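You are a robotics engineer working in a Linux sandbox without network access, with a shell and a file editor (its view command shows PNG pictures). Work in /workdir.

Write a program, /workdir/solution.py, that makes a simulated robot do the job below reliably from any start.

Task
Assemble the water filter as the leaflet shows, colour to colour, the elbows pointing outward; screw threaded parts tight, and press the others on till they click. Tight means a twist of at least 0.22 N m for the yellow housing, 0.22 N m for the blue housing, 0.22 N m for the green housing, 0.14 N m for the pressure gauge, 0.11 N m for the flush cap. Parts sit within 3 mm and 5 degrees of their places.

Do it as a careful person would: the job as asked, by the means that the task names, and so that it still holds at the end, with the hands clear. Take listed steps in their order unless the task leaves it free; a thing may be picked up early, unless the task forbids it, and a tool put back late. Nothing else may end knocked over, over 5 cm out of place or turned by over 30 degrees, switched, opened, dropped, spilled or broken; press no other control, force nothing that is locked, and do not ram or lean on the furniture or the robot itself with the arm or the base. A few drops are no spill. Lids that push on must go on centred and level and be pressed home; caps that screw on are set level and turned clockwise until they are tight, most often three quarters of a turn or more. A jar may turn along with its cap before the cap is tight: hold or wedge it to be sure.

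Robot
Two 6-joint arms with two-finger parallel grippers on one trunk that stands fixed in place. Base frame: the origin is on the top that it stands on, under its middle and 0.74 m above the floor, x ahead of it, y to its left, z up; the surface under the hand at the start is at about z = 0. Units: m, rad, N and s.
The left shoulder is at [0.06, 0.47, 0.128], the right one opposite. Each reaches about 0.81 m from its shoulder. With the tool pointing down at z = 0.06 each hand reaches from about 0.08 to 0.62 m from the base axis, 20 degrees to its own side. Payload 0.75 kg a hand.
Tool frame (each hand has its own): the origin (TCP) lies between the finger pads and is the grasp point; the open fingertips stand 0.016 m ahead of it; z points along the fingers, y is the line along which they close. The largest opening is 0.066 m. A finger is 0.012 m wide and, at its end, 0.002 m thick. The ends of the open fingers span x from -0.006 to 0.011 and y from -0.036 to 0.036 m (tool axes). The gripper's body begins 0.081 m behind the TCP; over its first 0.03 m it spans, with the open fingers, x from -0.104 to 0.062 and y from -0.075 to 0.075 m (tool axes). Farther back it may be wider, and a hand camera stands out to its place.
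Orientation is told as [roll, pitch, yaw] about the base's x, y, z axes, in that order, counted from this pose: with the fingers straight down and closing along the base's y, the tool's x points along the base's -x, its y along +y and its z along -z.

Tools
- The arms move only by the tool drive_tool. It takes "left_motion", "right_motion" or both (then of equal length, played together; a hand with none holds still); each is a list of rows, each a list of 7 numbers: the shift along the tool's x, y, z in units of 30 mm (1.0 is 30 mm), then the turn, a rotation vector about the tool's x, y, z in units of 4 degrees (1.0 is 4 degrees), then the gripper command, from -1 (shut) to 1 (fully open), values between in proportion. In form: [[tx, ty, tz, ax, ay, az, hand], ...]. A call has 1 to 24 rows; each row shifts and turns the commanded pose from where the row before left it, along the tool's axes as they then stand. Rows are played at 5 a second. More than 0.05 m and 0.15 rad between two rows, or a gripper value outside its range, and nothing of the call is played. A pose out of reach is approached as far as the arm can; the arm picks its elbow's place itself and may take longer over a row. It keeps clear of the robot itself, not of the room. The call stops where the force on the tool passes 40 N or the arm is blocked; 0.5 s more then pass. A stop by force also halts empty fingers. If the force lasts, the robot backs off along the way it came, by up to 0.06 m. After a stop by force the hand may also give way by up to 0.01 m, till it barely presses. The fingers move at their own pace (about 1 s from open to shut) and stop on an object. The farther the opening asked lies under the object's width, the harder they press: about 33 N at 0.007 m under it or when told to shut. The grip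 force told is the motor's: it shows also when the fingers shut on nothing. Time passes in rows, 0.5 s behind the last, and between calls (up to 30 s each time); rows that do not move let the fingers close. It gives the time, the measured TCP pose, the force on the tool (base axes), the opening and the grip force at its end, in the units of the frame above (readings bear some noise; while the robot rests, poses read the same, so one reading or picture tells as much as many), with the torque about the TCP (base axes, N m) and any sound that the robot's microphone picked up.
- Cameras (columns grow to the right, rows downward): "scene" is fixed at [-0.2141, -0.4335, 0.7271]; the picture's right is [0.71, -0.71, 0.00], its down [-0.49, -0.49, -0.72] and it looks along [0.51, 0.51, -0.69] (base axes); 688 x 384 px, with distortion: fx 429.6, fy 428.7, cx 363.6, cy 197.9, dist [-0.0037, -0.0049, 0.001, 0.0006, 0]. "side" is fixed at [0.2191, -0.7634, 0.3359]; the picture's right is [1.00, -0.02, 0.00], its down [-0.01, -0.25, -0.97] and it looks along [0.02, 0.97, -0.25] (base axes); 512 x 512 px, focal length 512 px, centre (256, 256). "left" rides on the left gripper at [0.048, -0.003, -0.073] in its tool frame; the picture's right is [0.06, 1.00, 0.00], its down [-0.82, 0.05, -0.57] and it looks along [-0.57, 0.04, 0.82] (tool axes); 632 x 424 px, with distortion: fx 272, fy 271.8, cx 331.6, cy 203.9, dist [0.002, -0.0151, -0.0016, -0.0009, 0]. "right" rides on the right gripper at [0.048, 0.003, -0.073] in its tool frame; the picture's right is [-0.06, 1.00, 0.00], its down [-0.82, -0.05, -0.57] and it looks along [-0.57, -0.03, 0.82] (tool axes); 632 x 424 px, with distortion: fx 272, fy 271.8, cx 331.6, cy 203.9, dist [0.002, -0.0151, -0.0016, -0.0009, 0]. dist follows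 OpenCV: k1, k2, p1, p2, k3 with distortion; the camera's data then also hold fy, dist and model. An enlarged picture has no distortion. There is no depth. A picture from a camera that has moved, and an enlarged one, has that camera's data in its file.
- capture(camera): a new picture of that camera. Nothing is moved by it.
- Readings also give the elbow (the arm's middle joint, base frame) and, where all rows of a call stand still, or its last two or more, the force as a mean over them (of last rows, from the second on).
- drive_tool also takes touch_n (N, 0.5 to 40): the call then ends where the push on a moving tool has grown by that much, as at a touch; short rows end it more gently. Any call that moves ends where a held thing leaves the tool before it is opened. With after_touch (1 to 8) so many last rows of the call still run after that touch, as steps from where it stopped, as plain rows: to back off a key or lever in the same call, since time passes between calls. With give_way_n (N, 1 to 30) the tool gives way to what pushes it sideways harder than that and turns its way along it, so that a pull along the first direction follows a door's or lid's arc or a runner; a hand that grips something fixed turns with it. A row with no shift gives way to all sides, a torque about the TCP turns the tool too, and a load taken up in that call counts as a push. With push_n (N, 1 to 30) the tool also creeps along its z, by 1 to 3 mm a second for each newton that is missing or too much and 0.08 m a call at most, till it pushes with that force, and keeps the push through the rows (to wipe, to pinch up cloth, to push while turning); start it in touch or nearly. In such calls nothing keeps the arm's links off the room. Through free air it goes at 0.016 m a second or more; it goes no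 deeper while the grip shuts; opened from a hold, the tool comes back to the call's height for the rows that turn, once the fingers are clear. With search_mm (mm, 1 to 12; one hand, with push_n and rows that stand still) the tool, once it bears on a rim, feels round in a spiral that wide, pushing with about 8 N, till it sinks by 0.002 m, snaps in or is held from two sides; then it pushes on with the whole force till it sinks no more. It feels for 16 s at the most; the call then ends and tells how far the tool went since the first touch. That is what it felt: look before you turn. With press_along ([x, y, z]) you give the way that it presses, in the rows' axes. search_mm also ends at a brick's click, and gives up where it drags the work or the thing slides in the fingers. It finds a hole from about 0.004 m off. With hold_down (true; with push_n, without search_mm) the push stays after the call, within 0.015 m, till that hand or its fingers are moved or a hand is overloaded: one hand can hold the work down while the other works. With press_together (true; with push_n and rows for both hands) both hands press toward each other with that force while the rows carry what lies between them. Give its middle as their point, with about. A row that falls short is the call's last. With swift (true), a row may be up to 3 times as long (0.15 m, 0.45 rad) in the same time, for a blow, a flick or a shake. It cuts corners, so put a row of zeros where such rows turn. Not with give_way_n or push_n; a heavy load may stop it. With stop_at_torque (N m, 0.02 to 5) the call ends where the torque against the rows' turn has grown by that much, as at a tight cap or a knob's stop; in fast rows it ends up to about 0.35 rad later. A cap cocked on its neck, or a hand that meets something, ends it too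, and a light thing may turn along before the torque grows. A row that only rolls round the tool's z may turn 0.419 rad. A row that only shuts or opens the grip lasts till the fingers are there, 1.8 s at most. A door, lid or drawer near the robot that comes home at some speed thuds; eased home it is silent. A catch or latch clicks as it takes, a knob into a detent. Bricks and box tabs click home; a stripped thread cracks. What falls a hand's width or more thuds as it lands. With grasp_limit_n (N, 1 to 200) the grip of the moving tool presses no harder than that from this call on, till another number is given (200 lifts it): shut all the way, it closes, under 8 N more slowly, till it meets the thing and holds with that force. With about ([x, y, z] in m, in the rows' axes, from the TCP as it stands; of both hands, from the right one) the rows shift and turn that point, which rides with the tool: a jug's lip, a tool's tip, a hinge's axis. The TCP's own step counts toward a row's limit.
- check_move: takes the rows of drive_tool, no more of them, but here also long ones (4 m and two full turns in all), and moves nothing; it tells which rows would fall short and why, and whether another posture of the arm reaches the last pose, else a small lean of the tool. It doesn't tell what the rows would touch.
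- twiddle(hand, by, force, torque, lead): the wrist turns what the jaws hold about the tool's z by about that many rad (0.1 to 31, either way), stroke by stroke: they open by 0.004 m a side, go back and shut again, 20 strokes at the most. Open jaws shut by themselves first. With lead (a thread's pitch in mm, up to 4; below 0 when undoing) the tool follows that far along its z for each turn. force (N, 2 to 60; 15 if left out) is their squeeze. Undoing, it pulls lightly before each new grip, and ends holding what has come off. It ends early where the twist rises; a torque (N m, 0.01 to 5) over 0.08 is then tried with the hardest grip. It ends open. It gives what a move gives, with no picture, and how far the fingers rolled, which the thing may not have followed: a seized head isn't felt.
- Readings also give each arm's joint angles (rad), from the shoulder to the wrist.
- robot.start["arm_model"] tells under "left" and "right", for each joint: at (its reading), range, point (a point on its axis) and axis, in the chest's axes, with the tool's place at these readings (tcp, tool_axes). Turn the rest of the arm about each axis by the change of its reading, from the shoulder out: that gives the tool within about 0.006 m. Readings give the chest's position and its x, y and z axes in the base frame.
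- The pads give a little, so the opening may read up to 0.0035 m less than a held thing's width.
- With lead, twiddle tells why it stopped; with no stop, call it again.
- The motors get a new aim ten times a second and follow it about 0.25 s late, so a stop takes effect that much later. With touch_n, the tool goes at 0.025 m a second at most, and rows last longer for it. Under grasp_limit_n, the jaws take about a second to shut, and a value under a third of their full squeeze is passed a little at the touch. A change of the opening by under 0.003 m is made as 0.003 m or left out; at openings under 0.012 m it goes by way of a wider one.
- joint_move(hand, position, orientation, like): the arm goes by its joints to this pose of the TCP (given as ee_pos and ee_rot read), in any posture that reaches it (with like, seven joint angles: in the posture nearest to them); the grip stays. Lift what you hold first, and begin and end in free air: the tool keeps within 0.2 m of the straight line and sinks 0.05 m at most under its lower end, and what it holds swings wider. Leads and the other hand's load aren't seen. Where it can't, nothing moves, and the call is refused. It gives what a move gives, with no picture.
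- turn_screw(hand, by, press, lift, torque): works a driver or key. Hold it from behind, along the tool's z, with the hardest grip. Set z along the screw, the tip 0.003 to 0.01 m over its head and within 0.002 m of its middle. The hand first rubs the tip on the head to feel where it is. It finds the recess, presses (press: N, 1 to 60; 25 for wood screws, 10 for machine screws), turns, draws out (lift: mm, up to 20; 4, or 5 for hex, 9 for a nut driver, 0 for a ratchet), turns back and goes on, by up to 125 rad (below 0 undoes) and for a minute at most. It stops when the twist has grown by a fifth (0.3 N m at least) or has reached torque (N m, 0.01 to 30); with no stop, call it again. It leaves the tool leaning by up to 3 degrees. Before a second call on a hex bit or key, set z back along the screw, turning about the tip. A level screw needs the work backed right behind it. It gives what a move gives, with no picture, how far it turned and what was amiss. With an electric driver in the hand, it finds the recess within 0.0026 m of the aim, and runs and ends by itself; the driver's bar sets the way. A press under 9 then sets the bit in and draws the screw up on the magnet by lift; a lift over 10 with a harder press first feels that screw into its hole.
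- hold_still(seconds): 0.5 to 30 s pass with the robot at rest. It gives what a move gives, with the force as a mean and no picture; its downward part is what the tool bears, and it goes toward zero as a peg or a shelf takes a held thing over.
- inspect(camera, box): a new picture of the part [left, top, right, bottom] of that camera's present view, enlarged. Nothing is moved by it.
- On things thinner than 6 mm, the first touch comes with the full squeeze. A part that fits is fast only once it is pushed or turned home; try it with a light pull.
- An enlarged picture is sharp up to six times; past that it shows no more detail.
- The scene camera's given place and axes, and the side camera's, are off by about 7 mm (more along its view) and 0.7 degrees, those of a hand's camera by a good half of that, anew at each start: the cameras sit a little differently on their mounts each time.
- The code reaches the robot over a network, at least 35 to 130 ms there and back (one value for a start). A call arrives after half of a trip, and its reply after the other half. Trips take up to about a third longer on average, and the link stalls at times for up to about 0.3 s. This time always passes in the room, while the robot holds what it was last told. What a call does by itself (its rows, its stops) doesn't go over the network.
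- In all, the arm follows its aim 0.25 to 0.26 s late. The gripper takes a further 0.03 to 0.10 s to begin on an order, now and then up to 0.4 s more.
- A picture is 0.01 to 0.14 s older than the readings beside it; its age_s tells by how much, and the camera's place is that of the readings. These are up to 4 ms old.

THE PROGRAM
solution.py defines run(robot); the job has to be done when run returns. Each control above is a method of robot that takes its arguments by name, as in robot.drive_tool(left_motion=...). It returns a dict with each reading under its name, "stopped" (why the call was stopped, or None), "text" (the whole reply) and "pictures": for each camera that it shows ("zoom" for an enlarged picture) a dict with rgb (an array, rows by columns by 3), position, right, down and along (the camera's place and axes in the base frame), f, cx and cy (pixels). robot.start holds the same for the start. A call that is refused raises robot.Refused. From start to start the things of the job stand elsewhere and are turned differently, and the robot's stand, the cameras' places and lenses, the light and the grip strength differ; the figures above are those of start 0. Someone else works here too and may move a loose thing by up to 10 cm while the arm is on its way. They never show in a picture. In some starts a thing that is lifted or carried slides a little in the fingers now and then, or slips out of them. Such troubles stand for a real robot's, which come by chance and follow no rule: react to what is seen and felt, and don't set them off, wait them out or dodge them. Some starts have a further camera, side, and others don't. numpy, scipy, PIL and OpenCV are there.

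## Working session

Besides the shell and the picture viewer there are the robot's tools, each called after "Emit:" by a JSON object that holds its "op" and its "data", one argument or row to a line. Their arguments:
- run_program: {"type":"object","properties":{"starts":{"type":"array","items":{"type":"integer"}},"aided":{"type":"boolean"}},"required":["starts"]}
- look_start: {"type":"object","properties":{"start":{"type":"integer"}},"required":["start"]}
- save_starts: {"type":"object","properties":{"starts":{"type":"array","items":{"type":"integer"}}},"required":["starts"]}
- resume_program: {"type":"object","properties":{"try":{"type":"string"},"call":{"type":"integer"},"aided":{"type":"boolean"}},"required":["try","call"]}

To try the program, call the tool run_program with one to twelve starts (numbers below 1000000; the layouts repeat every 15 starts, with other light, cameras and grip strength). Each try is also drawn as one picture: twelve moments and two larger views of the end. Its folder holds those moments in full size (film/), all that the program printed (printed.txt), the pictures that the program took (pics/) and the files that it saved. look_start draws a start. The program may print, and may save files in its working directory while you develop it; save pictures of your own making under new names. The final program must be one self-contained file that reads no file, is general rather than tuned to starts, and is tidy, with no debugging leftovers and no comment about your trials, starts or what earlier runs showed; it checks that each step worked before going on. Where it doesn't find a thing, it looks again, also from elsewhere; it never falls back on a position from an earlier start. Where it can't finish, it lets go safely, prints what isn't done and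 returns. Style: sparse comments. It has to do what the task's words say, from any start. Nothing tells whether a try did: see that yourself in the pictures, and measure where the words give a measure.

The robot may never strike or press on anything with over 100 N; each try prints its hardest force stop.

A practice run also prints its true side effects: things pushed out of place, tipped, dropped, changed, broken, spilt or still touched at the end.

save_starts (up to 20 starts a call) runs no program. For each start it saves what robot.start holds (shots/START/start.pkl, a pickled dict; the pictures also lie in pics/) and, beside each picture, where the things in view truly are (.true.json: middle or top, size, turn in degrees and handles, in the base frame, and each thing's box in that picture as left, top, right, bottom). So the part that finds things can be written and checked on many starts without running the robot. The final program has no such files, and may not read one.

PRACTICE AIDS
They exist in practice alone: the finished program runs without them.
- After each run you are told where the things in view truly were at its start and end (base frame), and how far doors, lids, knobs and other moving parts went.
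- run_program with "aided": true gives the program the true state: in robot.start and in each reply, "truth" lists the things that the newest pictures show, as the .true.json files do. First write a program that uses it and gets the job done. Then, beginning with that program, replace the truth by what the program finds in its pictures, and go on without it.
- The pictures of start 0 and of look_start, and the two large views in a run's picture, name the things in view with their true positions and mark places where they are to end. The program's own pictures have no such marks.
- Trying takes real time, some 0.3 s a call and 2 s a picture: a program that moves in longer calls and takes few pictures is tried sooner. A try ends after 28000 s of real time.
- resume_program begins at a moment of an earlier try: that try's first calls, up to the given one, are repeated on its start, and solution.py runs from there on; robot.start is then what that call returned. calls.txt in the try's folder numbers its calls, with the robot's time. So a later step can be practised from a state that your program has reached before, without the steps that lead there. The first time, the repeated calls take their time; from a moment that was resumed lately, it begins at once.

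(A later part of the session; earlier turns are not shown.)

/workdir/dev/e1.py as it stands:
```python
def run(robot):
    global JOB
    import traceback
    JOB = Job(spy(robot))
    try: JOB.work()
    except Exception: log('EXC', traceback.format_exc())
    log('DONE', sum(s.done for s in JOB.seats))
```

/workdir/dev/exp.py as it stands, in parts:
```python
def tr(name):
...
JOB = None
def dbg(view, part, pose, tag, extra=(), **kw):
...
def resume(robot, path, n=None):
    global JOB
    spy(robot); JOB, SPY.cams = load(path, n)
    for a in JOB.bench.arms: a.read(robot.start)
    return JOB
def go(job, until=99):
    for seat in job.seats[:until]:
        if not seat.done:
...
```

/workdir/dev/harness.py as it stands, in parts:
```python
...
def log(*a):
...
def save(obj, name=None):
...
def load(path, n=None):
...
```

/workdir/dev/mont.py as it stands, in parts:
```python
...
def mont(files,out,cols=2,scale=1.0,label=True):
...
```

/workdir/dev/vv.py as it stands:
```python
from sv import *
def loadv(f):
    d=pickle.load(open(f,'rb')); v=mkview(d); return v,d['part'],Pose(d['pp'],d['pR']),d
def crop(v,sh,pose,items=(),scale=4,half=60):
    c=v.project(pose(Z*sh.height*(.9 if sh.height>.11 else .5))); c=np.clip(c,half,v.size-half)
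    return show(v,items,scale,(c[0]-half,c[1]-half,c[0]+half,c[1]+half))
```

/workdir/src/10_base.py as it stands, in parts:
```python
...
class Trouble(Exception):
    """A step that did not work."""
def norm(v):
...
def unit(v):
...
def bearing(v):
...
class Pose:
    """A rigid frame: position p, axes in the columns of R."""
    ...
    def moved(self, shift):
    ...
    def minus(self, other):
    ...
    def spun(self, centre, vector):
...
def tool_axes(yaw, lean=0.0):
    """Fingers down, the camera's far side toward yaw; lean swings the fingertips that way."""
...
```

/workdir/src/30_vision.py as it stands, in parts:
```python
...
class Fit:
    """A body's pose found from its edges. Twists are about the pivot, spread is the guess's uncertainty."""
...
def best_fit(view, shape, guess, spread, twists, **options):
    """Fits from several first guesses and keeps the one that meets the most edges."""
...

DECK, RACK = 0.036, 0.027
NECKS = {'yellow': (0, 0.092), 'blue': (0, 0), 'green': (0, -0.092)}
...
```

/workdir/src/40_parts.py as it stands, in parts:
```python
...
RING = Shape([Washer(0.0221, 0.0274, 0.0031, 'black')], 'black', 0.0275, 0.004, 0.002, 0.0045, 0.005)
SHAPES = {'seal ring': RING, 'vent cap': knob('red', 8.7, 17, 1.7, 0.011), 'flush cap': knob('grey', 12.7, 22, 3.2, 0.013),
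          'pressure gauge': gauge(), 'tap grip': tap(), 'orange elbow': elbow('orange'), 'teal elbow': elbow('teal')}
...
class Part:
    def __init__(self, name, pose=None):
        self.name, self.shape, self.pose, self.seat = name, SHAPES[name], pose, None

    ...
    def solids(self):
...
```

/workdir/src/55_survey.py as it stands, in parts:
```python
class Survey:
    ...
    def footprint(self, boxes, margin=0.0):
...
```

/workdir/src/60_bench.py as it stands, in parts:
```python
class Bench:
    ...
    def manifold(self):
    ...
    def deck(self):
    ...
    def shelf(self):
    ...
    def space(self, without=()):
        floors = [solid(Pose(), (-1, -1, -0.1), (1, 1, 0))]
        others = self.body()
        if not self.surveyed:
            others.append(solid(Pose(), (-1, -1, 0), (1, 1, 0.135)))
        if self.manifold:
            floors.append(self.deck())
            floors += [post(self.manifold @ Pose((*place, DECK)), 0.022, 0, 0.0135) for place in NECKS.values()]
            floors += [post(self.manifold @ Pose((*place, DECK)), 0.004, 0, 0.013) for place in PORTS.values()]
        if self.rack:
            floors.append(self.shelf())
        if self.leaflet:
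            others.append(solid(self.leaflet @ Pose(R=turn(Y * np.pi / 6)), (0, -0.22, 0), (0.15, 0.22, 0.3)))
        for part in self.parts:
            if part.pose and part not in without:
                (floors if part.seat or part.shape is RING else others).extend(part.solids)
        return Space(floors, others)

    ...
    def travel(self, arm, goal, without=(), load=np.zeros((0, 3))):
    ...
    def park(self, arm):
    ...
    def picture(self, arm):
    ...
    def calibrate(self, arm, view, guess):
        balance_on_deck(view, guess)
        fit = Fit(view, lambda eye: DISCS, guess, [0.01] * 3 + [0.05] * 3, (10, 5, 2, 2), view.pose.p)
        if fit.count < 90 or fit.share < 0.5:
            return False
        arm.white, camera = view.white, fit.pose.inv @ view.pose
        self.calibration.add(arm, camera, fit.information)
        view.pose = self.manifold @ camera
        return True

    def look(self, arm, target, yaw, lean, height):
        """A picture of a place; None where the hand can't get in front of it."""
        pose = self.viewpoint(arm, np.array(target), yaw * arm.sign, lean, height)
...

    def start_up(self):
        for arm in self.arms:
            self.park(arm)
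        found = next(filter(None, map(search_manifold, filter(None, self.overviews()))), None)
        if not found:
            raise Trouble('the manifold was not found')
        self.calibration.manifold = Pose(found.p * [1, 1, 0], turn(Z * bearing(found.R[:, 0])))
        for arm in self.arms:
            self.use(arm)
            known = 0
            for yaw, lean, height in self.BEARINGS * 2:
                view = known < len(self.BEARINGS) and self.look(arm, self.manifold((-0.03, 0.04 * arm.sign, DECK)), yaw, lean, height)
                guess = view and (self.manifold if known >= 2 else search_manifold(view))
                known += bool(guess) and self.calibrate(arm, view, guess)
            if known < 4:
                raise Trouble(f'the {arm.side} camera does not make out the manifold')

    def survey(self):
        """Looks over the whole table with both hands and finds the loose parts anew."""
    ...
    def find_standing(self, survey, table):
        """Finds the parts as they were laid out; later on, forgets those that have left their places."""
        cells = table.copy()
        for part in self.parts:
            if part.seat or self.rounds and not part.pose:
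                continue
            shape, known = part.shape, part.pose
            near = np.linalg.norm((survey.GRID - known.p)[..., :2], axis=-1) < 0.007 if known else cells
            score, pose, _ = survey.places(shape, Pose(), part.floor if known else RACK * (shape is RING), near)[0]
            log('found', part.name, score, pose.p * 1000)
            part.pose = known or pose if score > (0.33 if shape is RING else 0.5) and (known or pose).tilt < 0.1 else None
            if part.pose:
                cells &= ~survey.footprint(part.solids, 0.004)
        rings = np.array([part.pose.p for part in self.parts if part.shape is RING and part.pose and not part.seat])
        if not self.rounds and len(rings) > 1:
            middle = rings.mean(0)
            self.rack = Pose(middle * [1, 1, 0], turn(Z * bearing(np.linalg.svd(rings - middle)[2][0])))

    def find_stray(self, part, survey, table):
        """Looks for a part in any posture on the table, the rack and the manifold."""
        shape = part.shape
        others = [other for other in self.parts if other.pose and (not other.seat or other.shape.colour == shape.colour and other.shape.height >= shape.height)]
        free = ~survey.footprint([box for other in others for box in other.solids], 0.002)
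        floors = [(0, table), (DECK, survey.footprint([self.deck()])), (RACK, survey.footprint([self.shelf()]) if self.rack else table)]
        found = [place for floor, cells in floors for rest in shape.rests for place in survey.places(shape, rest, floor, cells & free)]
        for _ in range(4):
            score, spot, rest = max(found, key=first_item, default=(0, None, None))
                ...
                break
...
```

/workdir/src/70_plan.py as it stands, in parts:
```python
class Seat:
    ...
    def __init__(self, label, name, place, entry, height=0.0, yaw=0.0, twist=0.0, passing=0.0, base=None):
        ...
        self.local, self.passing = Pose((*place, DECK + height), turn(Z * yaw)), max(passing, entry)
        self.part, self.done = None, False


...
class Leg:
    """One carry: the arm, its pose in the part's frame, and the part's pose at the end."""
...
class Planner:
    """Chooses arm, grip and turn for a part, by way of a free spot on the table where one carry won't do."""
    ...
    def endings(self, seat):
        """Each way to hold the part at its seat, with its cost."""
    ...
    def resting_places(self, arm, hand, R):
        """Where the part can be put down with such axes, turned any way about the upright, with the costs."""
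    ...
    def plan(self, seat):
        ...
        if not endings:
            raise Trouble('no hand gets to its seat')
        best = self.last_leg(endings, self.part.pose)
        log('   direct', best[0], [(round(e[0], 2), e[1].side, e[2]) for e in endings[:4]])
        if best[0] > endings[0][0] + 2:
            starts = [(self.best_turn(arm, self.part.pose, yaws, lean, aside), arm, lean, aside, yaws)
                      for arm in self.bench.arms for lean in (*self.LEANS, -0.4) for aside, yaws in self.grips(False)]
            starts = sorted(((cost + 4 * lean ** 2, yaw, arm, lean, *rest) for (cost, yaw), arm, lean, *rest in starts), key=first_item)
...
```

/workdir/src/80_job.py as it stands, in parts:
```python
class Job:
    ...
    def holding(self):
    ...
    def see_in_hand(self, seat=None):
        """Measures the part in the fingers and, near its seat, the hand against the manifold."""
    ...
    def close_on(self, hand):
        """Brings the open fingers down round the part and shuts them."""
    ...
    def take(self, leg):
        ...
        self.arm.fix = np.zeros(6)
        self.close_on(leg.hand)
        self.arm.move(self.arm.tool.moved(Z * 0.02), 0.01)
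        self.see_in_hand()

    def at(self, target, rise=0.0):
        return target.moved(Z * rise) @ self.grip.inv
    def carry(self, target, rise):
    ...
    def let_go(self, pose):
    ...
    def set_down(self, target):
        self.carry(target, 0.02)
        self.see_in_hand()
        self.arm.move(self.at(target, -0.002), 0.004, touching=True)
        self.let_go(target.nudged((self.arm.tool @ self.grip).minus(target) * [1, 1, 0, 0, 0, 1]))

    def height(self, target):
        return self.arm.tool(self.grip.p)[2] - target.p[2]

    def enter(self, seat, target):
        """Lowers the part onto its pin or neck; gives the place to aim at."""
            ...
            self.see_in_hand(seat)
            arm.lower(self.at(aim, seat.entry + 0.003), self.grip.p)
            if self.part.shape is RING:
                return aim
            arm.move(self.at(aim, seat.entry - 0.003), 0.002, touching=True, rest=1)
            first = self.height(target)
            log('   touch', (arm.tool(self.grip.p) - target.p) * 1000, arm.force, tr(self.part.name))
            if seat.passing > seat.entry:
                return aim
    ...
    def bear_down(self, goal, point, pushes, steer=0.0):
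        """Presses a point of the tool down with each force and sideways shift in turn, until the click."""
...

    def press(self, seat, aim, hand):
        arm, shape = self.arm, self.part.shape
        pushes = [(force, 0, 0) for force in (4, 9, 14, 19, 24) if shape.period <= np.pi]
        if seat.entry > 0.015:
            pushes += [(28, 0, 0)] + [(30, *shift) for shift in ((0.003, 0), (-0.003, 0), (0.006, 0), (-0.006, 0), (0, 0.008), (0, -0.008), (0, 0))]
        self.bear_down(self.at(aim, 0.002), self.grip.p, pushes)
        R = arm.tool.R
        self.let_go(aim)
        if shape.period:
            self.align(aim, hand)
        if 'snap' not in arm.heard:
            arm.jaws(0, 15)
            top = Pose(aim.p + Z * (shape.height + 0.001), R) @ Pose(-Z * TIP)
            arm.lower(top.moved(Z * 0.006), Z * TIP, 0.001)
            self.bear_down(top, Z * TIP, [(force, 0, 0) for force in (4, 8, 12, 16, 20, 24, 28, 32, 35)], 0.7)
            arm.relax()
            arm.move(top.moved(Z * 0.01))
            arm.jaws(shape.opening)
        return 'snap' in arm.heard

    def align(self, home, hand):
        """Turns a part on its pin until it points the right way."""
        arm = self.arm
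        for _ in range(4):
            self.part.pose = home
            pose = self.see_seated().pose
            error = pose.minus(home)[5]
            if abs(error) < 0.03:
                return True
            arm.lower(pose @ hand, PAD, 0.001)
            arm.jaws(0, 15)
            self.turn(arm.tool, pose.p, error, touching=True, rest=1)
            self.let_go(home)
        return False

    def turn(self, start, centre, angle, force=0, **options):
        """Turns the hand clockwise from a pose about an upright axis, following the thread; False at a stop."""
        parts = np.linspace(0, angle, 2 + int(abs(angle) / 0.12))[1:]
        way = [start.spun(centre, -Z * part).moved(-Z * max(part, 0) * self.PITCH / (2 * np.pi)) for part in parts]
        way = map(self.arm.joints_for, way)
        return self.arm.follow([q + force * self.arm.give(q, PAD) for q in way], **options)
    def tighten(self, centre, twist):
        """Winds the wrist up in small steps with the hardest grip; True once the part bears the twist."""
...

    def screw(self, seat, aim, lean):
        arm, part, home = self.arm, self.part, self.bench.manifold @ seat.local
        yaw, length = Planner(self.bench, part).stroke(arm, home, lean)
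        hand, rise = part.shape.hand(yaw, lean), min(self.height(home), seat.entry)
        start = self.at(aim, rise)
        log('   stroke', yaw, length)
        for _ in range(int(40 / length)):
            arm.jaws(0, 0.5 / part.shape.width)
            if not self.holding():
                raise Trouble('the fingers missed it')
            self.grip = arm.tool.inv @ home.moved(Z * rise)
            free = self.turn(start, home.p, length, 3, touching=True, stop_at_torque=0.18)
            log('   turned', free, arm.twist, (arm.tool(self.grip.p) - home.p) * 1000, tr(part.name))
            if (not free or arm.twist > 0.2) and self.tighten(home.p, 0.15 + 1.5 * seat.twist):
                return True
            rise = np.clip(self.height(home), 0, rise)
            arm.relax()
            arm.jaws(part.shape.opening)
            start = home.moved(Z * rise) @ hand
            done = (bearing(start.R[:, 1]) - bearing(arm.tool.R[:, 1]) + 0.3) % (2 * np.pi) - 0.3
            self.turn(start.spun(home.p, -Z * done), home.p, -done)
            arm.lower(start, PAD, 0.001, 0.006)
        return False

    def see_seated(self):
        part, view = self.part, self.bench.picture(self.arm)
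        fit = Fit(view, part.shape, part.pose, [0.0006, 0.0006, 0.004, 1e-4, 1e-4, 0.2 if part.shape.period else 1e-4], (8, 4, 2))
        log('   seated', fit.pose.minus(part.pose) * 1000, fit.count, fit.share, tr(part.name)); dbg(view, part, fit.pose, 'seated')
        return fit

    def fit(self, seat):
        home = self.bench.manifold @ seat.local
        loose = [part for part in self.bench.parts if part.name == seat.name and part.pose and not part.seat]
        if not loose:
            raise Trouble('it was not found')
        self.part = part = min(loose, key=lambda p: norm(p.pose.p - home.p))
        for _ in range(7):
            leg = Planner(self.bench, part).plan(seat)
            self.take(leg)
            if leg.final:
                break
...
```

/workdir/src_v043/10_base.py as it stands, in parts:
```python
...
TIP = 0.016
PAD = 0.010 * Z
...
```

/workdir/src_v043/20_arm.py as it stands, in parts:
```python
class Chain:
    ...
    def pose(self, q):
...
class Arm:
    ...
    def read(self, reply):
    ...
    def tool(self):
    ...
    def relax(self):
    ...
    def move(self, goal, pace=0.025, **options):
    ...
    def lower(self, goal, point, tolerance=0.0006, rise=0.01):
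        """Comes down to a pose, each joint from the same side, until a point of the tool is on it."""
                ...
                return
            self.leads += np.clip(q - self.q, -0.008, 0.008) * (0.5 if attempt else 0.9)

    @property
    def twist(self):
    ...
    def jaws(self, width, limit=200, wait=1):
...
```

```bash
cd /workdir/dev && (python3 c2.py housing > /tmp/a.txt 2>&1 & python3 c2.py gauge > /tmp/b.txt 2>&1; wait; head -c 2500 /tmp/a.txt; head -c 1500 /tmp/b.txt); grep -n saved ../runs/044_start16/log.txt; ls ../runs/044_start16 | head -30 | tr '\n' ' '
```

```text
housing    hand    n= 48 count min   0 med  46  share min 0.00 med 0.32  err med 0.72 max 6.1
housing    seated  n= 12 count min  75 med  83  share min 0.36 med 0.42  err med 0.12 max 7.3
housing    see     n= 37 count min  69 med 114  share min 0.45 med 0.57  err med 0.02 max 1.0
043_start15/v0235_hand.pkl yellow housing 0 0.0 0.0 1.3 1.3
043_start15/v0239_hand.pkl yellow housing 0 0.0 0.0 2.5 2.6
043_start15/v0350_hand.pkl blue housing 8 0.15 0.15 4.3 1.0
043_start15/v0354_hand.pkl blue housing 27 0.27 0.23 1.2 1.0
043_start15/v0407_hand.pkl green housing 11 0.12 0.17 1.8 2.0
043_start16/v0280_hand.pkl yellow housing 7 0.08 0.11 1.9 1.6
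043_start16/v0355_hand.pkl blue housing 12 0.13 0.16 2.6 1.4
043_start16/v0359_hand.pkl blue housing 10 0.12 0.29 5.6 2.3
043_start16/v0407_hand.pkl green housing 14 0.19 0.16 0.6 1.6
043_start16/v0411_hand.pkl green housing 12 0.12 0.12 0.5 1.5
043_start17/v0276_hand.pkl yellow housing 2 0.03 0.04 2.4 1.6
043_start17/v0280_hand.pkl yellow housing 29 0.29 0.3 2.7 1.2
043_start17/v0316_seated.pkl yellow housing 83 0.41 0.12 7.3 7.4
043_start17/v0349_hand.pkl blue housing 12 0.12 0.17 1.3 0.6
043_start17/v0353_hand.pkl blue housing 25 0.25 0.28 2.2 0.7
043_start17/v0411_hand.pkl green housing 9 0.1 0.11 2.0 1.1
043_start17/v0415_hand.pkl green housing 29 0.28 0.29 0.3 0.8
043_start18/v0307_hand.pkl yellow housing 10 0.11 0.09 1.6 2.2
043_start18/v0311_hand.pkl yellow housing 10 0.1 0.29 5.3 1.8
043_start18/v0424_hand.pkl blue housing 10 0.1 0.11 0.3 0.7
043_start18/v0428_hand.pkl blue housing 10 0.11 0.28 6.1 0.9
043_start18/v0477_hand.pkl green housing 6 0.06 0.1 2.8 2.9
043_start18/v0481_hand.pkl green housing 27 0.27 0.32 4.3 1.1
gauge      hand    n=  9 count min   0 med   0  share min 0.00 med 0.00  err med 1.02 max 2.6
gauge      seated  n=  3 count min  87 med 101  share min 0.59 med 0.67  err med 0.00 max 0.0
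gauge      see     n=  6 count min  74 med  77  share min 0.49 med 0.51  err med 0.00 max 5.5
043_start15/v0787_hand.pkl pressure gauge 0 0.0 0.0 1.3 1.3
043_start15/v0789_hand.pkl pressure gauge 0 0.0 0.0 2.6 2.6
043_start16/v0727_see.pkl pressure gauge 76 0.51 0.32 4.9 4.6
043_start16/v0733_hand.pkl pressure gauge 0 0.0 0.0 1.0 1.0
043_start16/v0735_hand.pkl pressure gauge 0 0.0 0.0 1.0 1.0
043_start17/v0823_see.pkl pressure gauge 76 0.51 0.32 5.5 5.9
043_start17/v0831_hand.pkl pressure gauge 0 0.0 0.0 2.0 2.0
043_start17/v0833_hand.pkl pressure gauge 0 0.0 0.0 1.9 1.9
63:[249] saved
64:[365] saved
calls.txt film film.png log.txt near0.pkl near1.pkl near2.pkl near3.pkl near4.pkl near5.pkl near6.pkl near7.pkl pics printed.txt solution.py state_249.pkl state_365.pkl sv.pkl v0087_see.pkl v0087_see.png v0089_see.pkl v0089_see.png v0092_hand.pkl v0092_hand.png v0111_see.pkl v0111_see.png v0113_see.pkl v0113_see.png v0116_hand.pkl v0116_hand.png 
```

```bash
cd /workdir && cat dev/st2.py | head -30; grep -h -A1 ' seated' runs/043_start1[5-8]/log.txt | grep -v '^--' | paste - - | sed 's/\[[0-9]*\] *//g' | awk '{print}' | sed -E 's/\[\(\[.*END/END/; s/\[\(.*//; s/ +/ /g' | sort -t'E' -k2 | cut -c1-120 | head -70; cat runs/043_start17/printed.txt | tail -5 | cut -c1-600
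```

```text
import re,sys
pat=sys.argv[1]
for d in sys.argv[2:]:
    on=False
    for l in open(d+'/log.txt'):
        m=re.match(r'\[(\d+)\]\s+(.*)',l)
        if not m: continue
        t=re.sub(r'\s+',' ',m[2])
        if t.startswith('STEP'):
            on=re.search(pat,t); k=0
            if on: print('\n'+d[-7:],m[1],t[5:12],end=': ')
        if not on: continue
        g=lambda s:[float(x) for x in s.split()]
        v=re.findall(r'\[([-\d. e]+)\]',t); tr=re.search(r'\(\[([^\]]*)\], ([-\d.]+), (\d+)',t); trs=tr and '(%s y%s t%s)'%(','.join('%.0f'%(1000*float(x)) for x in tr[1].split(',')),tr[2][:-2],tr[3])
        if t.startswith('fix'): print('fz%.1f'%g(v[0])[2],end=' ')
        if t.startswith('touch'): print('T%.1f/%.0fN'%(g(v[0])[2],g(v[1])[2]),trs,end=' ')
        if t.startswith('push'):
            k+=1
            if t.split()[1]=='4' or 'snap' in t: print('P%s %.1f/%.0fN%s'%(t.split()[1],g(v[0])[2]+2,g(v[1])[2],'*' if 'snap' in t else ''),trs if 'elbow' in pat else '',end=' ')
        if t.startswith('seated'): print('S z%.1f y%.0f'%(g(v[0])[2],g(v[0])[5]*.0573),trs,end=' ')
seated [ -0.02 0.3 -3.62 -0. -0. -86.98] 103 0.58 
seated [ 0.04 -1.28 -4.38 0. 0. 32.31] 111 0.63 
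seated [ 0.09 -0.16 -3.26 0. 0. -24.83] 98 0.56 
seated [ 0.25 0.22 -2.76 0. -0. 0. ] 71 0.99 
seated [ 0.45 -0.65 -4.04 0. -0. 55.42] 117 0.65 
seated [ 0.47 0.29 -12. -0. 0. -0. ] 23 0.32 
seated [-0.2 -0.18 -2.36 0. -0. -0. ] 63 0.88 
seated [ 0.36 1.43 -1.13 -0.01 0. -0. ] 83 0.27 END blue cartridge True 
seated [ 0.46 -0.04 -1.36 -0. -0. 0. ] 124 0.41 END blue cartridge True 
seated [-0.15 -0.11 -0.45 -0. -0. 0. ] 111 0.36 END blue cartridge True 
seated [-0.62 1.51 -1.95 -0. -0. 0. ] 74 0.24 END blue cartridge True 
seated [ 0.16 0.78 -0.14 -0. -0. 0. ] 90 0.68 END blue housing True 
seated [-0.45 0.1 0.01 -0. -0. -0. ] 75 0.57 END blue housing True 
seated [-1.06 -0.12 -1. 0. -0. 0. ] 105 0.8 END blue housing True 
seated [-1.39 -0. -0.1 0. -0. 0. ] 79 0.6 END blue housing True 
seated [ 0.4 0.12 -0.15 0. 0. -0. ] 51 0.53 	END flush cap True 
seated [-0.08 0.12 -0.41 0. -0. 0. ] 55 0.57 	END flush cap True 
seated [-1.12 -0.47 -0.82 0. 0. 0. ] 35 0.36 	END flush cap True 
seated [ 0.21 0.17 0.99 -0. -0. 0. ] 127 0.48 END green cartridge True 
seated [ 0.22 -0.28 -0.32 0.01 0. -0. ] 157 0.59 END green cartridge True 
seated [ 0.34 -0.33 0.15 0. -0. 0. ] 96 0.37 END green cartridge True 
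seated [-0.66 0.74 -0.96 -0. -0. -0. ] 92 0.36 END green cartridge True 
seated [ 0.41 -0.02 -0.22 0. 0. 0. ] 74 0.56 END green housing True 
seated [ 0.58 -0.35 -0.67 0. 0. -0. ] 102 0.77 END green housing True 
seated [-0.52 -0.14 -0.44 0. -0. 0. ] 89 0.67 END green housing True 
seated [-0.88 -0.63 0.04 0. -0. 0. ] 78 0.59 END green housing True 
seated [ 0. -0.78 -1.55 0. -0. 27.04] 106 0.6 END orange elbow True 
seated [ 0.18 -0.82 -1.43 0. 0. 58.06] 116 0.65 END orange elbow True 
seated [ 0.08 0.53 0.01 -0. 0. -0. ] 72 1.0 END pressure gauge True 
seated [ 0.14 0.65 -0.25 -0. -0. 0. ] 72 1.0 END pressure gauge True 
seated [-0.41 0.06 0.59 -0. 0. -0. ] 72 1.0 END pressure gauge True 
seated [ 0.14 -0.57 -0.48 0. -0. -0. ] 57 0.56 END seal ring on the blue neck True 
seated [ 0.79 -0.58 -1.05 0. -0. -0. ] 60 0.59 END seal ring on the blue neck True 
seated [ 1.13 0.13 -1.34 0. -0. 0. ] 61 0.58 END seal ring on the blue neck True 
seated [-0.77 -0.63 0.28 0. -0. -0. ] 15 0.17 END seal ring on the blue neck True 
seated [ 0.78 0.04 -0.38 0. 0. -0. ] 66 0.65 END seal ring on the green neck True 
seated [ 0.83 0.04 -0.59 -0. 0. -0. ] 76 0.77 END seal ring on the green neck True 
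seated [-0.18 0.02 -0.84 -0. 0. -0. ] 59 0.57 END seal ring on the green neck True 
seated [-0.36 0.67 -0.68 -0. 0. 0. ] 63 0.59 END seal ring on the green neck True 
seated [ 0.28 -1.09 -0.71 0. -0. -0. ] 69 0.65 END seal ring on the yellow neck True 
seated [ 0.5 -0.73 -1.46 0. -0. -0. ] 70 0.69 END seal ring on the yellow neck True 
seated [ 0.6 -0.3 -0.46 0. 0. -0. ] 61 0.62 END seal ring on the yellow neck True 
seated [ 0.71 -0.29 -1. 0. -0. -0. ] 60 0.61 END seal ring on the yellow neck True 
seated [ -0.75 -0.52 0.87 -0. -0. 136.41] 68 0.47 END tap grip True 
seated [-0.23 0.49 0.25 -0. 0. 16.05] 63 0.44 END tap grip True 
seated [-0.26 0.35 -0.16 -0. -0. 40.42] 66 0.46 END tap grip True 
seated [ -0.03 0.2 -0.86 0. 0. -100.9 ] 101 0.57 END teal elbow True 
seated [ 0.1 0.29 -0.73 0. 0. -9.84] 96 0.56 END teal elbow True 
seated [ 0.09 0.2 -0.19 -0. -0. -0. ] 62 0.86 END vent cap on the blue housing True 
seated [ 0.29 -0.02 0.28 0. -0. -0. ] 69 0.96 END vent cap on the blue housing True 
seated [-0.16 0.24 -0.5 0. -0. -0. ] 70 0.97 END vent cap on the blue housing True 
seated [-0.1 -0.23 -0.11 0. 0. -0. ] 44 0.61 END vent cap on the green housing True 
seated [-0.33 -0.97 1.37 0. -0. -0. ] 47 0.65 END vent cap on the green housing True 
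seated [-0.35 -0.49 0.87 0. -0. -0. ] 43 0.6 END vent cap on the green housing True 
seated [ 0. 0. 0. 0. 0. -0.] 0 0.0 END vent cap on the yellow housing False 
seated [ 0.25 -0.11 0.29 -0. 0. 0. ] 47 0.65 END vent cap on the yellow housing True 
seated [-0.07 0.03 -0.31 0. -0. 0. ] 38 0.53 END vent cap on the yellow housing True 
seated [-0.24 0.62 0.12 -0. -0. 0. ] 54 0.77 END vent cap on the yellow housing True 
seated [ 0.67 1.12 0.98 -0. -0. 0. ] 107 0.35 END yellow cartridge True 
seated [-0.14 -0.32 0.35 -0. -0. 0. ] 115 0.38 END yellow cartridge True 
seated [-0.34 1.41 -0.1 -0. 0. 0. ] 87 0.28 END yellow cartridge True 
seated [-0.73 0.26 0.48 -0. -0. -0. ] 108 0.35 END yellow cartridge True 
seated [-0.17 0.82 -1.43 -0. 0. 0. ] 80 0.61 END yellow housing True 
seated [-0.43 -0.12 1.04 0. -0. 0. ] 97 0.73 END yellow housing True 
seated [-0.7 0.32 0.16 -0. -0. -0. ] 75 0.57 END yellow housing True 
seated [-0.95 0.24 0.18 -0. -0. -0. ] 81 0.61 END yellow housing True 
```

```bash
cd /workdir && python3 - <<'E'
import json,glob
for f in glob.glob('shots/3/pics/*scene*.true.json')+glob.glob('shots/3/*scene*.true.json'):
    d=json.load(open(f)); L=d if isinstance(d,list) else d['things']
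    print(f,[t['name'] for t in L]); print([t for t in L if 'manif' in t['name'] or 'rack' in t['name']]); print({k:v for k,v in d.items() if k!='things'} if isinstance(d,dict) else '')
E
ls runs/043_start17 | grep -v '^v0\|^state' 
```

```text
shots/3/pics/000_scene.true.json ['seal ring', 'seal ring', 'seal ring', 'yellow cartridge', 'yellow housing', 'vent cap', 'blue cartridge', 'blue housing', 'vent cap', 'green cartridge', 'green housing', 'vent cap', 'orange elbow', 'teal elbow', 'tap grip', 'pressure gauge']
[]
{'time_s': 0.0}
calls.txt
film
film.png
log.txt
pics
printed.txt
solution.py
v1020_see.pkl
v1020_see.png
v1071_see.pkl
v1071_see.png
```

```bash
cd /workdir && grep -n ' 15 0.17' runs/043_start*/log.txt | cut -c1-200; python3 - <<'E'
import sys; sys.path.insert(0,'/workdir/dev')
from vv import *
out=[]
for f in sorted(glob.glob('/workdir/runs/043_start*/v*seated.pkl')):
    v,n,p,d=loadv(f)
    if n=='seal ring':
        F=Fit(v,RING,p,[.001,.001,.004,.1,.1,1e-4],(8,4,2)); print(f[-28:],F.count,round(F.share,2),F.pose.minus(p)*1000)
        out.append(crop(v,RING,p,[(F.pose(F.inliers),(0,255,0))],2,80))
mont(out,'/workdir/pics/m.png',4)
E
```

```text
runs/043_start18/log.txt:62:[132]    seated [-0.77 -0.63  0.28  0.   -0.   -0.  ] 15 0.17 [([0.314, 0.035, 0.046], -15.0, 18)]
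043_start15/v0100_seated.pkl 63 0.64 [-0.0019  0.0776  0.1902 30.8569  2.4327  0.0144]
043_start15/v0119_seated.pkl 68 0.67 [  0.0155   0.1369   0.4779  59.8272 -11.0113  -0.1188]
043_start15/v0139_seated.pkl 78 0.79 [ -0.0579  -0.0708   0.099  -24.2085  12.6666  -0.0014]
043_start16/v0103_seated.pkl 84 0.82 [-0.0113  0.0756  0.3268 37.2274 24.7403  0.0158]
043_start16/v0121_seated.pkl 73 0.72 [-0.0088 -0.0025  0.3949 56.7721 10.259   0.0503]
043_start16/v0142_seated.pkl 70 0.66 [ -0.1012  -0.0394   0.3153 -31.729   30.0701  -0.0488]
043_start17/v0103_seated.pkl 85 0.79 [ 0.0317  0.0272  0.3748 40.0261 26.4036 -0.007 ]
043_start17/v0123_seated.pkl 62 0.57 [-0.0399  0.0964  0.5572 64.9629  9.515  -0.0092]
043_start17/v0145_seated.pkl 60 0.57 [ -0.0163   0.006    0.4634 -36.3433  43.6329   0.0029]
043_start18/v0105_seated.pkl 74 0.74 [-0.0591 -0.0146  0.5366 65.7259 13.754   0.0035]
043_start18/v0132_seated.pkl 82 0.93 [  2.1591  -3.2058   8.0145 238.4295 126.0684   0.157 ]
043_start18/v0161_seated.pkl 74 0.73 [-0.0552 -0.0117  0.4302 -7.6467 26.8201  0.0185]
```

View /workdir/pics/m.png

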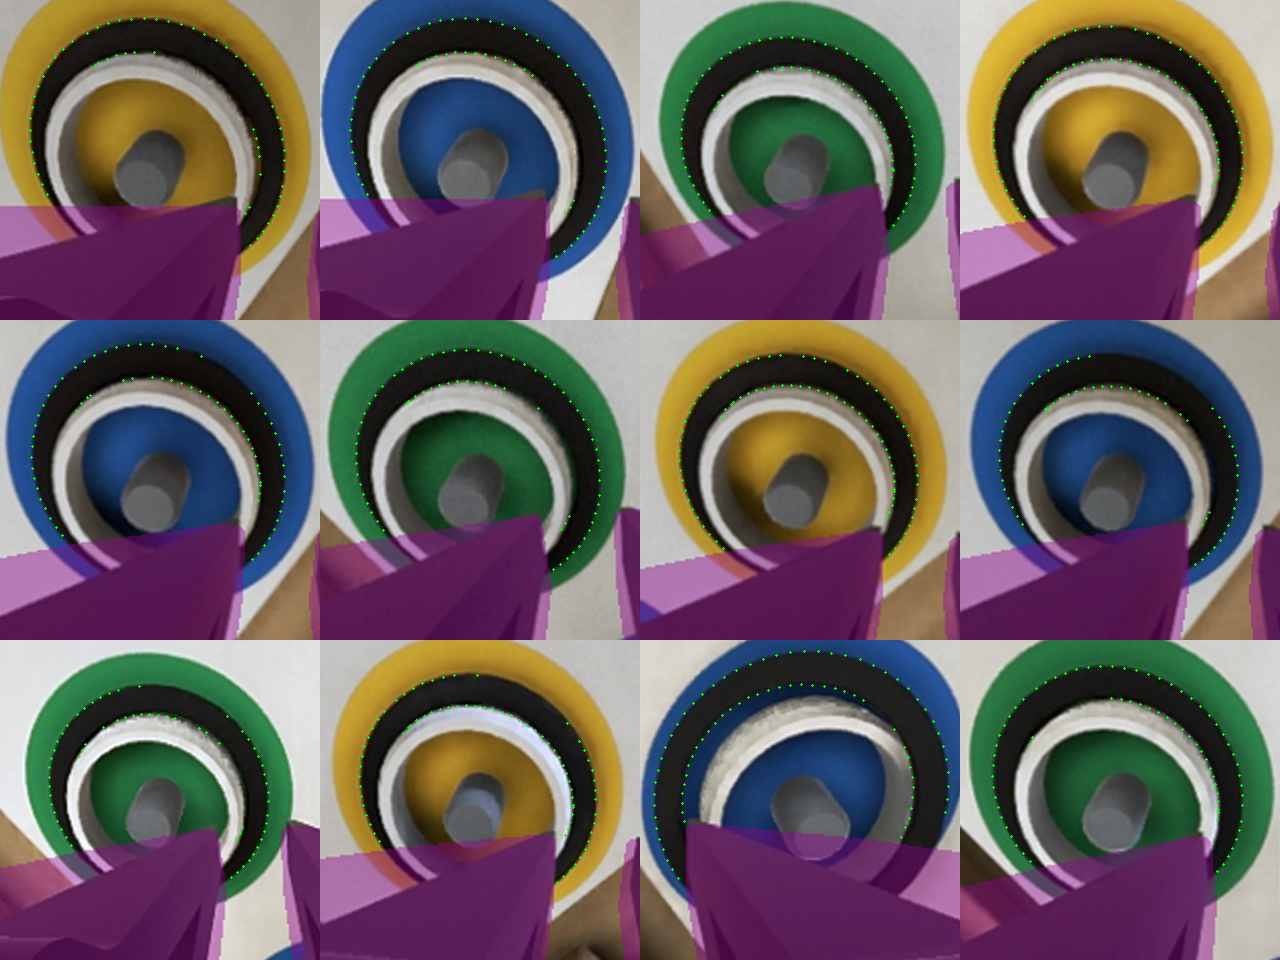

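```bash
cd /workdir && sed -n 34,66p runs/043_start18/log.txt | cut -c1-200; grep -c . runs/043_start18/log.txt; grep -n 'MOVED seal' runs/043_start18/log.txt | cut -c1-160
```

```text
[98]       lower [ 1.3  -0.4   0.77] [-0.29  1.97 -6.15 -3.19  3.27 -4.13]
[99]       lower [-0.79 -1.26 -0.62] [ 1.21  4.25 -3.95  4.67  2.72 -0.18]
[100]       lower [ 1.18  1.08 -0.35] [-3.31  0.32  0.72 -1.09 -1.14 -4.75]
[101]       lower [ 0.78 -0.36  1.03] [-1.5   0.95 -5.2   1.35  4.06 -4.51]
[105]    seated [ 0.6  -0.3  -0.46  0.    0.   -0.  ] 61 0.62 [([0.313, 0.132, 0.038], -143.0, 0)]
[105] END seal ring on the yellow neck True [([0.313, 0.132, 0.038], -143.0, 0)]
[105] saved
[105] STEP seal ring on the blue neck
[105]    direct 2.48 [(np.float64(1.41), 'right', 0), (np.float64(1.41), 'right', 0), (np.float64(1.41), 'left', 0), (np.float64(1.41), 'left', 0)]
[105]    plan 2.48 right 0 [310.63  41.06  36.92]
[109]    see [-0.2  -1.54  1.07  0.    0.   -0.  ] 88 0.85
[110]       lower [-2.93 -1.6  -1.87] [ 1.58 -4.97 15.59  1.89 -2.32  2.54]
[111]       lower [-2.07 -0.81 -1.09] [ 3.18 -4.91 12.85 -3.23 -4.5   2.05]
[112]    see [ 0.07  0.02  0.29  0.    0.   -0.  ] 86 0.91
[113]       lower [-1.52 -0.05 -0.27] [ 1.94 -1.89  4.46  0.35  0.07  1.08]
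[114]       lower [ 0.51 -0.99 -1.39] [-0.38  3.15 -1.18 -3.92  2.17  0.5 ]
[115]    shut 4.7 [ 0.39  0.   -0.88  0.    4.16  0.  ]
[117]    in hand [ 2.91 -1.66 -0.02 -4.14 -4.43 -0.  ] 71 1.0
[120]    in hand [-0.14  0.06 -0.04 -1.68 -8.13 -0.  ] 68 0.97
[120]    fix [-0.95  0.54 -0.8  -0.86 -0.95  0.59] 73 0.83
[122]    in hand [-0.04  0.02  0.02 -0.27  0.44 -0.  ] 65 0.94
[122]    fix [-0.33  0.08  0.64 -0.1  -0.4   0.54] 66 0.8
[123]       lower [4.32 0.05 0.39] [ -4.92  14.24 -28.81  -4.62  14.82   1.12]
[124]       lower [3.92 0.67 0.43] [ -5.62  13.42 -27.03   0.36  10.85  -6.48]
[125]       lower [4.05 2.05 0.34] [ -3.71  12.53 -25.36  -2.24   4.18   1.59]
[126]       lower [2.73 3.23 0.66] [ -1.12   4.21 -10.67  -1.01 -10.24  -1.42]
[127]       lower [-1.13  2.62  2.92] [ 3.57 -2.42 -5.22  0.93 -1.73  7.08]
[128]       lower [-1.12  1.97  5.76] [  3.8   -3.78 -12.22  -1.16   8.53   7.  ]
[132]    seated [-0.77 -0.63  0.28  0.   -0.   -0.  ] 15 0.17 [([0.314, 0.035, 0.046], -15.0, 18)]
[132] END seal ring on the blue neck True [([0.314, 0.035, 0.046], -15.0, 18)]
[132] saved
[132] STEP seal ring on the green neck
[132]    direct 2.65 [(np.float64(1.41), 'right', 0), (np.float64(1.41), 'right', 0), (np.float64(1.42), 'left', 0), (np.float64(1.43), 'left', 0)]
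458
90:[159] MOVED seal ring [0.312, -0.052, 0.038] 0 by 16.0 hand 36.43
91:[160] MOVED seal ring [0.312, 0.04, 0.038] 0 by 9.17 hand 91.49
```

```bash
cd /workdir && python3 - <<'E'
import re
def sub(f,a,b,n=1):
    s=open(f).read(); assert s.count(a)>=1,(f,a); s=s.replace(a,b) if n==0 else s.replace(a,b,n); open(f,'w').write(s)
A='src/20_arm.py'
sub(A,"""                return
            self.leads += np.clip(q - self.q, -0.008, 0.008) * (0.5 if attempt else 0.9)
""","""                return True
            self.leads += np.clip(q - self.q, -0.008, 0.008) * (0.5 if attempt else 0.9)
        return False
""")
sub('src/40_parts.py',"self.name, self.shape, self.pose, self.seat = name, SHAPES[name], pose, None",
 "self.name, self.shape, self.pose = name, SHAPES[name], pose\n        self.seat, self.threaded = None, False")
sub('src/30_vision.py',"DECK, RACK = 0.036, 0.027","DECK, RACK, NECK = 0.036, 0.027, 0.0135")
B='src/60_bench.py'
sub(B,"0.022, 0, 0.0135)","0.022, 0, NECK)")
sub(B,"""(0.33 if shape is RING else 0.5) and (known or pose).tilt < 0.1 else None
""","""(0.27 if shape is RING else 0.45) and (known or pose).tilt < 0.1 else None
            part.threaded &= bool(part.pose)
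""")
sub(B,"""        floors = [(0, table), (DECK, survey.footprint([self.deck()])), (RACK, survey.footprint([self.shelf()]) if self.rack else table)]
""","""        tops = [self.deck(), *([self.shelf()] if self.rack else []), *(p.solids[0] for p in self.parts if p.seat and p.shape.height > 0.12)]
        floors = [(0, table)] + [(frame.p[2] + half[2], survey.footprint([(frame, half, radius)])) for frame, half, radius in tops]
""")
sub(B,"on the table, the rack and the manifold.","on the table, the rack, the manifold and the housings.")
P='src/70_plan.py'
sub(P,"        self.part, self.done = None, False\n","        self.part = None\n")
sub(P,"""            raise Trouble('no hand gets to its seat')
""","""            raise Trouble('no hand gets to its seat')
        if self.part.threaded:
            _, arm, lean, target, _, _, yaw = endings[0]
            self.part.pose = Pose(self.part.pose.p, target.R)
            return Leg(arm, self.shape.hand(yaw, lean), target, lean, True)
""")
J='src/80_job.py'
s=open(J).read()
s=s.replace("""        self.close_on(leg.hand)
        self.arm.move(self.arm.tool.moved(Z * 0.02), 0.01)
        self.see_in_hand()
""","""        self.close_on(leg.hand)
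        if not self.part.threaded:
            self.arm.move(self.arm.tool.moved(Z * 0.02), 0.01)
            self.see_in_hand()
""")
s=s.replace("""        self.carry(target, 0.02)
        self.see_in_hand()
""","""        self.carry(target, 0.02)
        try:
            self.see_in_hand()
        except Trouble:
            if not self.holding():
                raise
""")
s=s.replace("""            arm.lower(self.at(aim, seat.entry + 0.003), self.grip.p)
            if self.part.shape is RING:
                return aim
""","""            if self.part.shape is RING:
                if arm.lower(self.at(target, NECK + 0.002 + max(0, TIP - self.grip.p[2])), self.grip.p):
                    return target
                continue
            arm.lower(self.at(aim, seat.entry + 0.003), self.grip.p)
""")
a=s.index("    def press(self"); b=s.index("    def turn(self")
s=s[:a]+'''    def press(self, seat, aim, hand):
        arm, shape = self.arm, self.part.shape
        pushes = [(force, 0, 0) for force in (4, 9, 14, 19, 24) if shape.period <= np.pi]
        if seat.entry > 0.015:
            pushes += [(28, 0, 0)] + [(30, *shift) for shift in ((0.003, 0), (-0.003, 0), (0.006, 0), (-0.006, 0), (0, 0.008), (0, -0.008), (0, 0))]
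        self.bear_down(self.at(aim, 0.002), self.grip.p, pushes)
        R = arm.tool.R
        self.let_go(aim)
        if 'snap' not in arm.heard:
            self.align(aim, hand, 0.03)
            if self.part.pose.p[2] - aim.p[2] > seat.entry - 0.003:
                raise Trouble('it has not gone onto its pin')
            arm.jaws(0, 15)
            top = Pose(aim.p + Z * (shape.height + 0.001), R) @ Pose(-Z * TIP)
            arm.lower(top.moved(Z * 0.006), Z * TIP, 0.001)
            self.bear_down(top, Z * TIP, [(force, 0, 0) for force in (4, 8, 12, 16, 20, 24, 28, 32, 35)], 0.7)
            arm.relax()
            arm.move(top.moved(Z * 0.01))
            arm.jaws(shape.opening)
        if 'snap' not in arm.heard:
            raise Trouble('it does not click')
        if shape.period:
            self.align(aim, hand, 0.045)

    def align(self, home, hand, tolerance):
        """Turns a part on its pin until it points the right way."""
        arm = self.arm
        for _ in range(5):
            error = self.see_seated(home)[5]
            if abs(error) < tolerance:
                return
            arm.lower(self.part.pose @ hand, PAD, 0.001)
            arm.jaws(0, 15)
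            self.turn(arm.tool, home.p, error, touching=True, rest=1)
            self.let_go(self.part.pose)
        raise Trouble('it does not point the right way')

    def drop_ring(self, home):
        """Lets a ring fall round its neck. One that hangs is pushed in at its low side and down at its high side."""
        arm = self.arm
        self.let_go(home)
        for _ in range(4):
            if self.see_seated(home)[2] < 0.0028 and self.part.pose.tilt < 0.13:
                return
            low, planner = unit(self.part.pose.R[:, 2] * [1, 1, 0]), Planner(self.bench, self.part)
            tips = min((Pose(home.p + Z * 0.025, tool_axes(bearing(low) + side)) @ Pose(-Z * TIP) for side in (np.pi / 2, -np.pi / 2)),
                       key=lambda tool: planner.cost(arm, tool))
            arm.jaws(0, 15)
            for out, stroke in ((0.039, [(0.039, 0.022), (0.028, 0.0235), (0.034, 0.022)]), (-0.026, [(-0.026, 0.021)])):
                self.bench.travel(arm, tips.moved(low * out))
                arm.lower(tips.moved(low * out - Z * 0.005), Z * TIP, 0.001)
                for reach, depth in (*stroke, (out, 0)):
                    arm.move(tips.moved(low * reach - Z * depth), 0.004, touching=True)
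            arm.jaws(0.04)
        raise Trouble('it hangs on the neck')

'''+s[b:]
a=s.index("    def screw(self")
s=s[:a]+'''    def screw(self, seat, aim, lean):
        arm, part, home = self.arm, self.part, self.bench.manifold @ seat.local
        yaw, length = Planner(self.bench, part).stroke(arm, home, lean)
        hand, rise = part.shape.hand(yaw, lean), np.clip(self.height(home), 0, seat.entry)
        start, tight = self.at(aim, rise), False
        log('   stroke', yaw, length)
        for _ in range(int(40 / max(length, 0.7))):
            part.threaded, part.pose = True, home.moved(Z * rise)
            arm.jaws(0, 0.5 / part.shape.width)
            if not self.holding():
                raise Trouble('the fingers missed it')
            self.grip = arm.tool.inv @ part.pose
            free = self.turn(start, home.p, length, 3, touching=True, stop_at_torque=0.18)
            log('   turned', free, arm.twist, (arm.tool(self.grip.p) - home.p) * 1000, tr(part.name))
            tight = (not free or arm.twist > 0.2) and self.tighten(home.p, 0.15 + 1.5 * seat.twist)
            if tight:
                break
            rise = np.clip(self.height(home), 0, rise)
            arm.relax()
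            arm.jaws(part.shape.opening)
            start = home.moved(Z * rise) @ hand
            done = (bearing(start.R[:, 1]) - bearing(arm.tool.R[:, 1]) + 0.3) % (2 * np.pi) - 0.3
            self.turn(start.spun(home.p, -Z * done), home.p, -done)
            arm.lower(start, PAD, 0.001, 0.006)
        self.let_go(home)
        rise = self.see_seated(home)[2]
        part.threaded = rise < seat.entry - 0.002
        if not tight or rise > 0.0035:
            raise Trouble('it does not screw down tight')

    def see_seated(self, home):
        """Measures how far the part is off its place, from elsewhere if the first look is unclear."""
        arm, part, bench = self.arm, self.part, self.bench
        tilt = 0.15 if part.shape is RING else 1e-4
        spreads = [0.0006 + 0.01 * tilt] * 2 + [0.004, tilt, tilt, 0.2 if part.shape.period else 1e-4]
        for sight in (None, (0, 0.3), (1.2, 0.2), (-1.2, 0.2)):
            view = bench.look(arm, part.middle, *sight, home.p[2] + part.shape.height + 0.04) if sight else bench.picture(arm)
            fit = view and best_fit(view, part.shape, home, spreads, [(0, 0, z, 0, 0, 0) for z in (0, 0.006)], pivot=home(part.shape.middle))
            if fit: log('   seated', fit.pose.minus(home) * 1000, fit.count, fit.share, tr(part.name)); dbg(view, part, fit.pose, 'seated')
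            if fit and fit.count >= 25 and fit.share >= (0.45 if part.shape is RING else 0.22):
                part.pose = fit.pose
                return fit.pose.minus(home)
        raise Trouble('it is not on its seat')

    def fetch(self, seat):
        """Gets the part into a grip that suits its seat, standing it up or handing it over on the table if need be."""
        for _ in range(7):
            leg = Planner(self.bench, self.part).plan(seat)
            self.take(leg)
            if leg.final:
                return leg
            self.set_down(leg.target)
        raise Trouble('no hand gets it to its seat')

    def fit(self, seat):
        home = self.bench.manifold @ seat.local
        loose = [part for part in self.bench.parts if part.name == seat.name and part.pose and not part.seat]
        if not loose:
            raise Trouble('it was not found')
        self.part = part = min(loose, key=lambda p: norm(p.pose.p - home.p))
        leg = self.fetch(seat)
        self.arm.heard = ''
        aim = leg.target if part.threaded else self.enter(seat, leg.target)
        if seat.twist:
            self.screw(seat, aim, leg.lean)
        elif part.shape is RING:
            self.drop_ring(aim)
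        else:
            self.press(seat, aim, leg.hand)
        log('END', seat.label, tr(part.name))
        part.pose, part.seat, seat.part, self.part = leg.target, seat, part, None

    def put_away(self):
        """Takes the part in the fingers back to the table."""
        arm, part = self.arm, self.part
        R = part.pose.R if part.fallen else np.eye(3)
        arm.move(arm.tool.moved(Z * 0.02), 0.005)
        part.pose = Pose(arm.tool(self.grip.p), R)
        cost, target = min(Planner(self.bench, part).resting_places(arm, self.grip.inv, R), key=first_item, default=(np.inf, None))
        if cost == np.inf:
            raise Trouble('no room to put it down')
        self.set_down(target)

    def free_hand(self):
        if self.part and self.arm:
            self.bench.mishaps.append((self.arm, self.arm.tool))
            if self.grip and self.holding() and not self.part.threaded:
                self.put_away()
            else:
                self.arm.relax()
                self.arm.jaws(self.part.opening)
        self.part = self.arm = self.grip = None

    def work(self):
        """Does the steps in their order; after any trouble the hand is freed and the parts are found anew."""
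        unsure = not self.bench.surveyed
        for seat in self.seats:
            for _ in range(6):
                try:
                    if unsure:
                        self.free_hand()
                        self.bench.start_up()
                        self.bench.survey()
                    unsure = False
                    if not seat.part:
                        save((self, None)); log('STEP', seat.label)
                        self.fit(seat)
                    break
                except (Trouble, self.bench.robot.Refused) as trouble:
                    log('TROUBLE', seat.label, trouble, tr(seat.name))
                    print(f'{seat.label}: {trouble}')
                    unsure = True
            else:
                return
'''
open(J,'w').write(s)
sub(B,"""    def start_up(self):
        for arm in self.arms:
            self.park(arm)
""","""    def start_up(self):
        if self.rounds >= 0:
            return
        for arm in self.arms:
            self.park(arm)
""")
E
sed -i 's/s.done for s in JOB.seats/bool(s.part) for s in JOB.seats/' dev/e1.py
python3 - <<'E'
s=open('/workdir/dev/exp.py').read()
s=s.replace("    for a in JOB.bench.arms: a.read(robot.start)\n","""    for a in JOB.bench.arms: a.read(robot.start)
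    JOB.bench.__dict__.setdefault('mishaps', []); JOB.bench.rounds = max(JOB.bench.__dict__.get('rounds', 0), 0)
    for p in JOB.bench.parts: p.__dict__.setdefault('threaded', False)
""")
s+='''
def full(job):
    import traceback
    try: job.work()
    except Exception: log('EXC', traceback.format_exc())
    log('DONE', sum(bool(s.part) for s in job.seats))
'''
open('/workdir/dev/exp.py','w').write(s)
E
cat > dev/e7.py <<'E'
def run(robot):
    job = resume(robot, '043_start16/state_83.pkl'); b = job.bench
    S = {s.label: s for s in job.seats}
    # turn after the click
    for name in ('orange elbow', 'tap grip'):
        seat = S[name]; keep = seat.local; seat.local = keep @ Pose(R=turn(Z * 0.2))
        orig = job.press
        def press(seat, aim, hand):
            orig(seat, aim, hand); log('TEST before', tr(name))
            job.align(aim @ Pose(R=turn(-Z * 0.2)), hand, 0.03); log('TEST after', tr(name))
        job.press = press
        try: job.fit(seat)
        except Trouble as t: log('TROUBLE', t, tr(name)); job.part = None
        del job.press
    # hung rings
    for seat, off in zip(job.seats[:3], ((0.004, 0, 0), (0, 0.0035, 0), (-0.003, -0.003, 0))):
        def drop(home):
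            job.arm.lower(job.at(home.moved(off), 0.017), job.grip.p); Job.drop_ring(job, home)
        job.drop_ring = drop
        try: job.fit(seat)
        except Trouble as t: log('TROUBLE', t, tr('seal ring')); job.part = None
E
dev/mk.sh dev/harness.py dev/exp.py dev/e7.py
```

```text
built 1788
```

Emit:
{"op": "resume_program", "data": {
  "try": "043_start16",
  "call": 83,
  "aided": true
}}

```text
start 16: the program ran to its end; ended at 392 s after 204 calls; force stops 0; side effects: none; picture: runs/045_start16/film.png
truly, at the start (base frame, m): seal ring middle [0.421, 0.106, 0.029], turned -91.0 degrees; seal ring middle [0.42, 0.018, 0.029], turned -91.0 degrees; seal ring middle [0.418, -0.07, 0.029], turned -91.0 degrees; yellow cartridge middle [0.438, 0.328, 0.05], turned -97.0 degrees; yellow housing middle [0.426, -0.273, 0.063], turned -107.0 degrees; vent cap middle [0.155, -0.08, 0.009], turned -75.0 degrees; blue cartridge middle [0.344, 0.391, 0.05], turned -95.0 degrees; blue housing middle [0.437, -0.164, 0.063], turned -84.0 degrees; vent cap middle [0.148, -0.19, 0.009], turned -118.0 degrees; green cartridge middle [0.448, 0.265, 0.05], turned -92.0 degrees; green housing middle [0.318, -0.204, 0.063], turned -99.0 degrees; vent cap middle [0.189, -0.236, 0.009], turned -116.0 degrees; orange elbow middle [0.354, 0.271, 0.019], turned 154.0 degrees; teal elbow middle [0.318, 0.33, 0.019], turned -18.0 degrees; tap grip middle [0.153, 0.207, 0.015], turned -31.0 degrees; pressure gauge middle [0.202, 0.346, 0.016], turned -88.0 degrees
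truly, at the end (base frame, m): seal ring middle [0.312, 0.132, 0.038], turned -137.0 degrees; seal ring middle [0.312, 0.04, 0.038], turned -154.0 degrees; seal ring middle [0.312, -0.052, 0.038], turned -34.0 degrees; yellow cartridge middle [0.438, 0.328, 0.05], turned -97.0 degrees; yellow housing middle [0.426, -0.273, 0.063], turned -107.0 degrees; vent cap middle [0.155, -0.08, 0.009], turned -75.0 degrees; blue cartridge middle [0.344, 0.391, 0.05], turned -95.0 degrees; blue housing middle [0.437, -0.164, 0.063], turned -84.0 degrees; vent cap middle [0.148, -0.19, 0.009], turned -118.0 degrees; green cartridge middle [0.448, 0.265, 0.05], turned -92.0 degrees; green housing middle [0.318, -0.204, 0.063], turned -99.0 degrees; vent cap middle [0.189, -0.236, 0.009], turned -116.0 degrees; orange elbow middle [0.239, 0.17, 0.055], turned -78.0 degrees; teal elbow middle [0.318, 0.33, 0.019], turned -18.0 degrees; tap grip middle [0.24, 0.102, 0.051], turned 102.0 degrees; pressure gauge middle [0.202, 0.346, 0.016], turned -88.0 degrees
```

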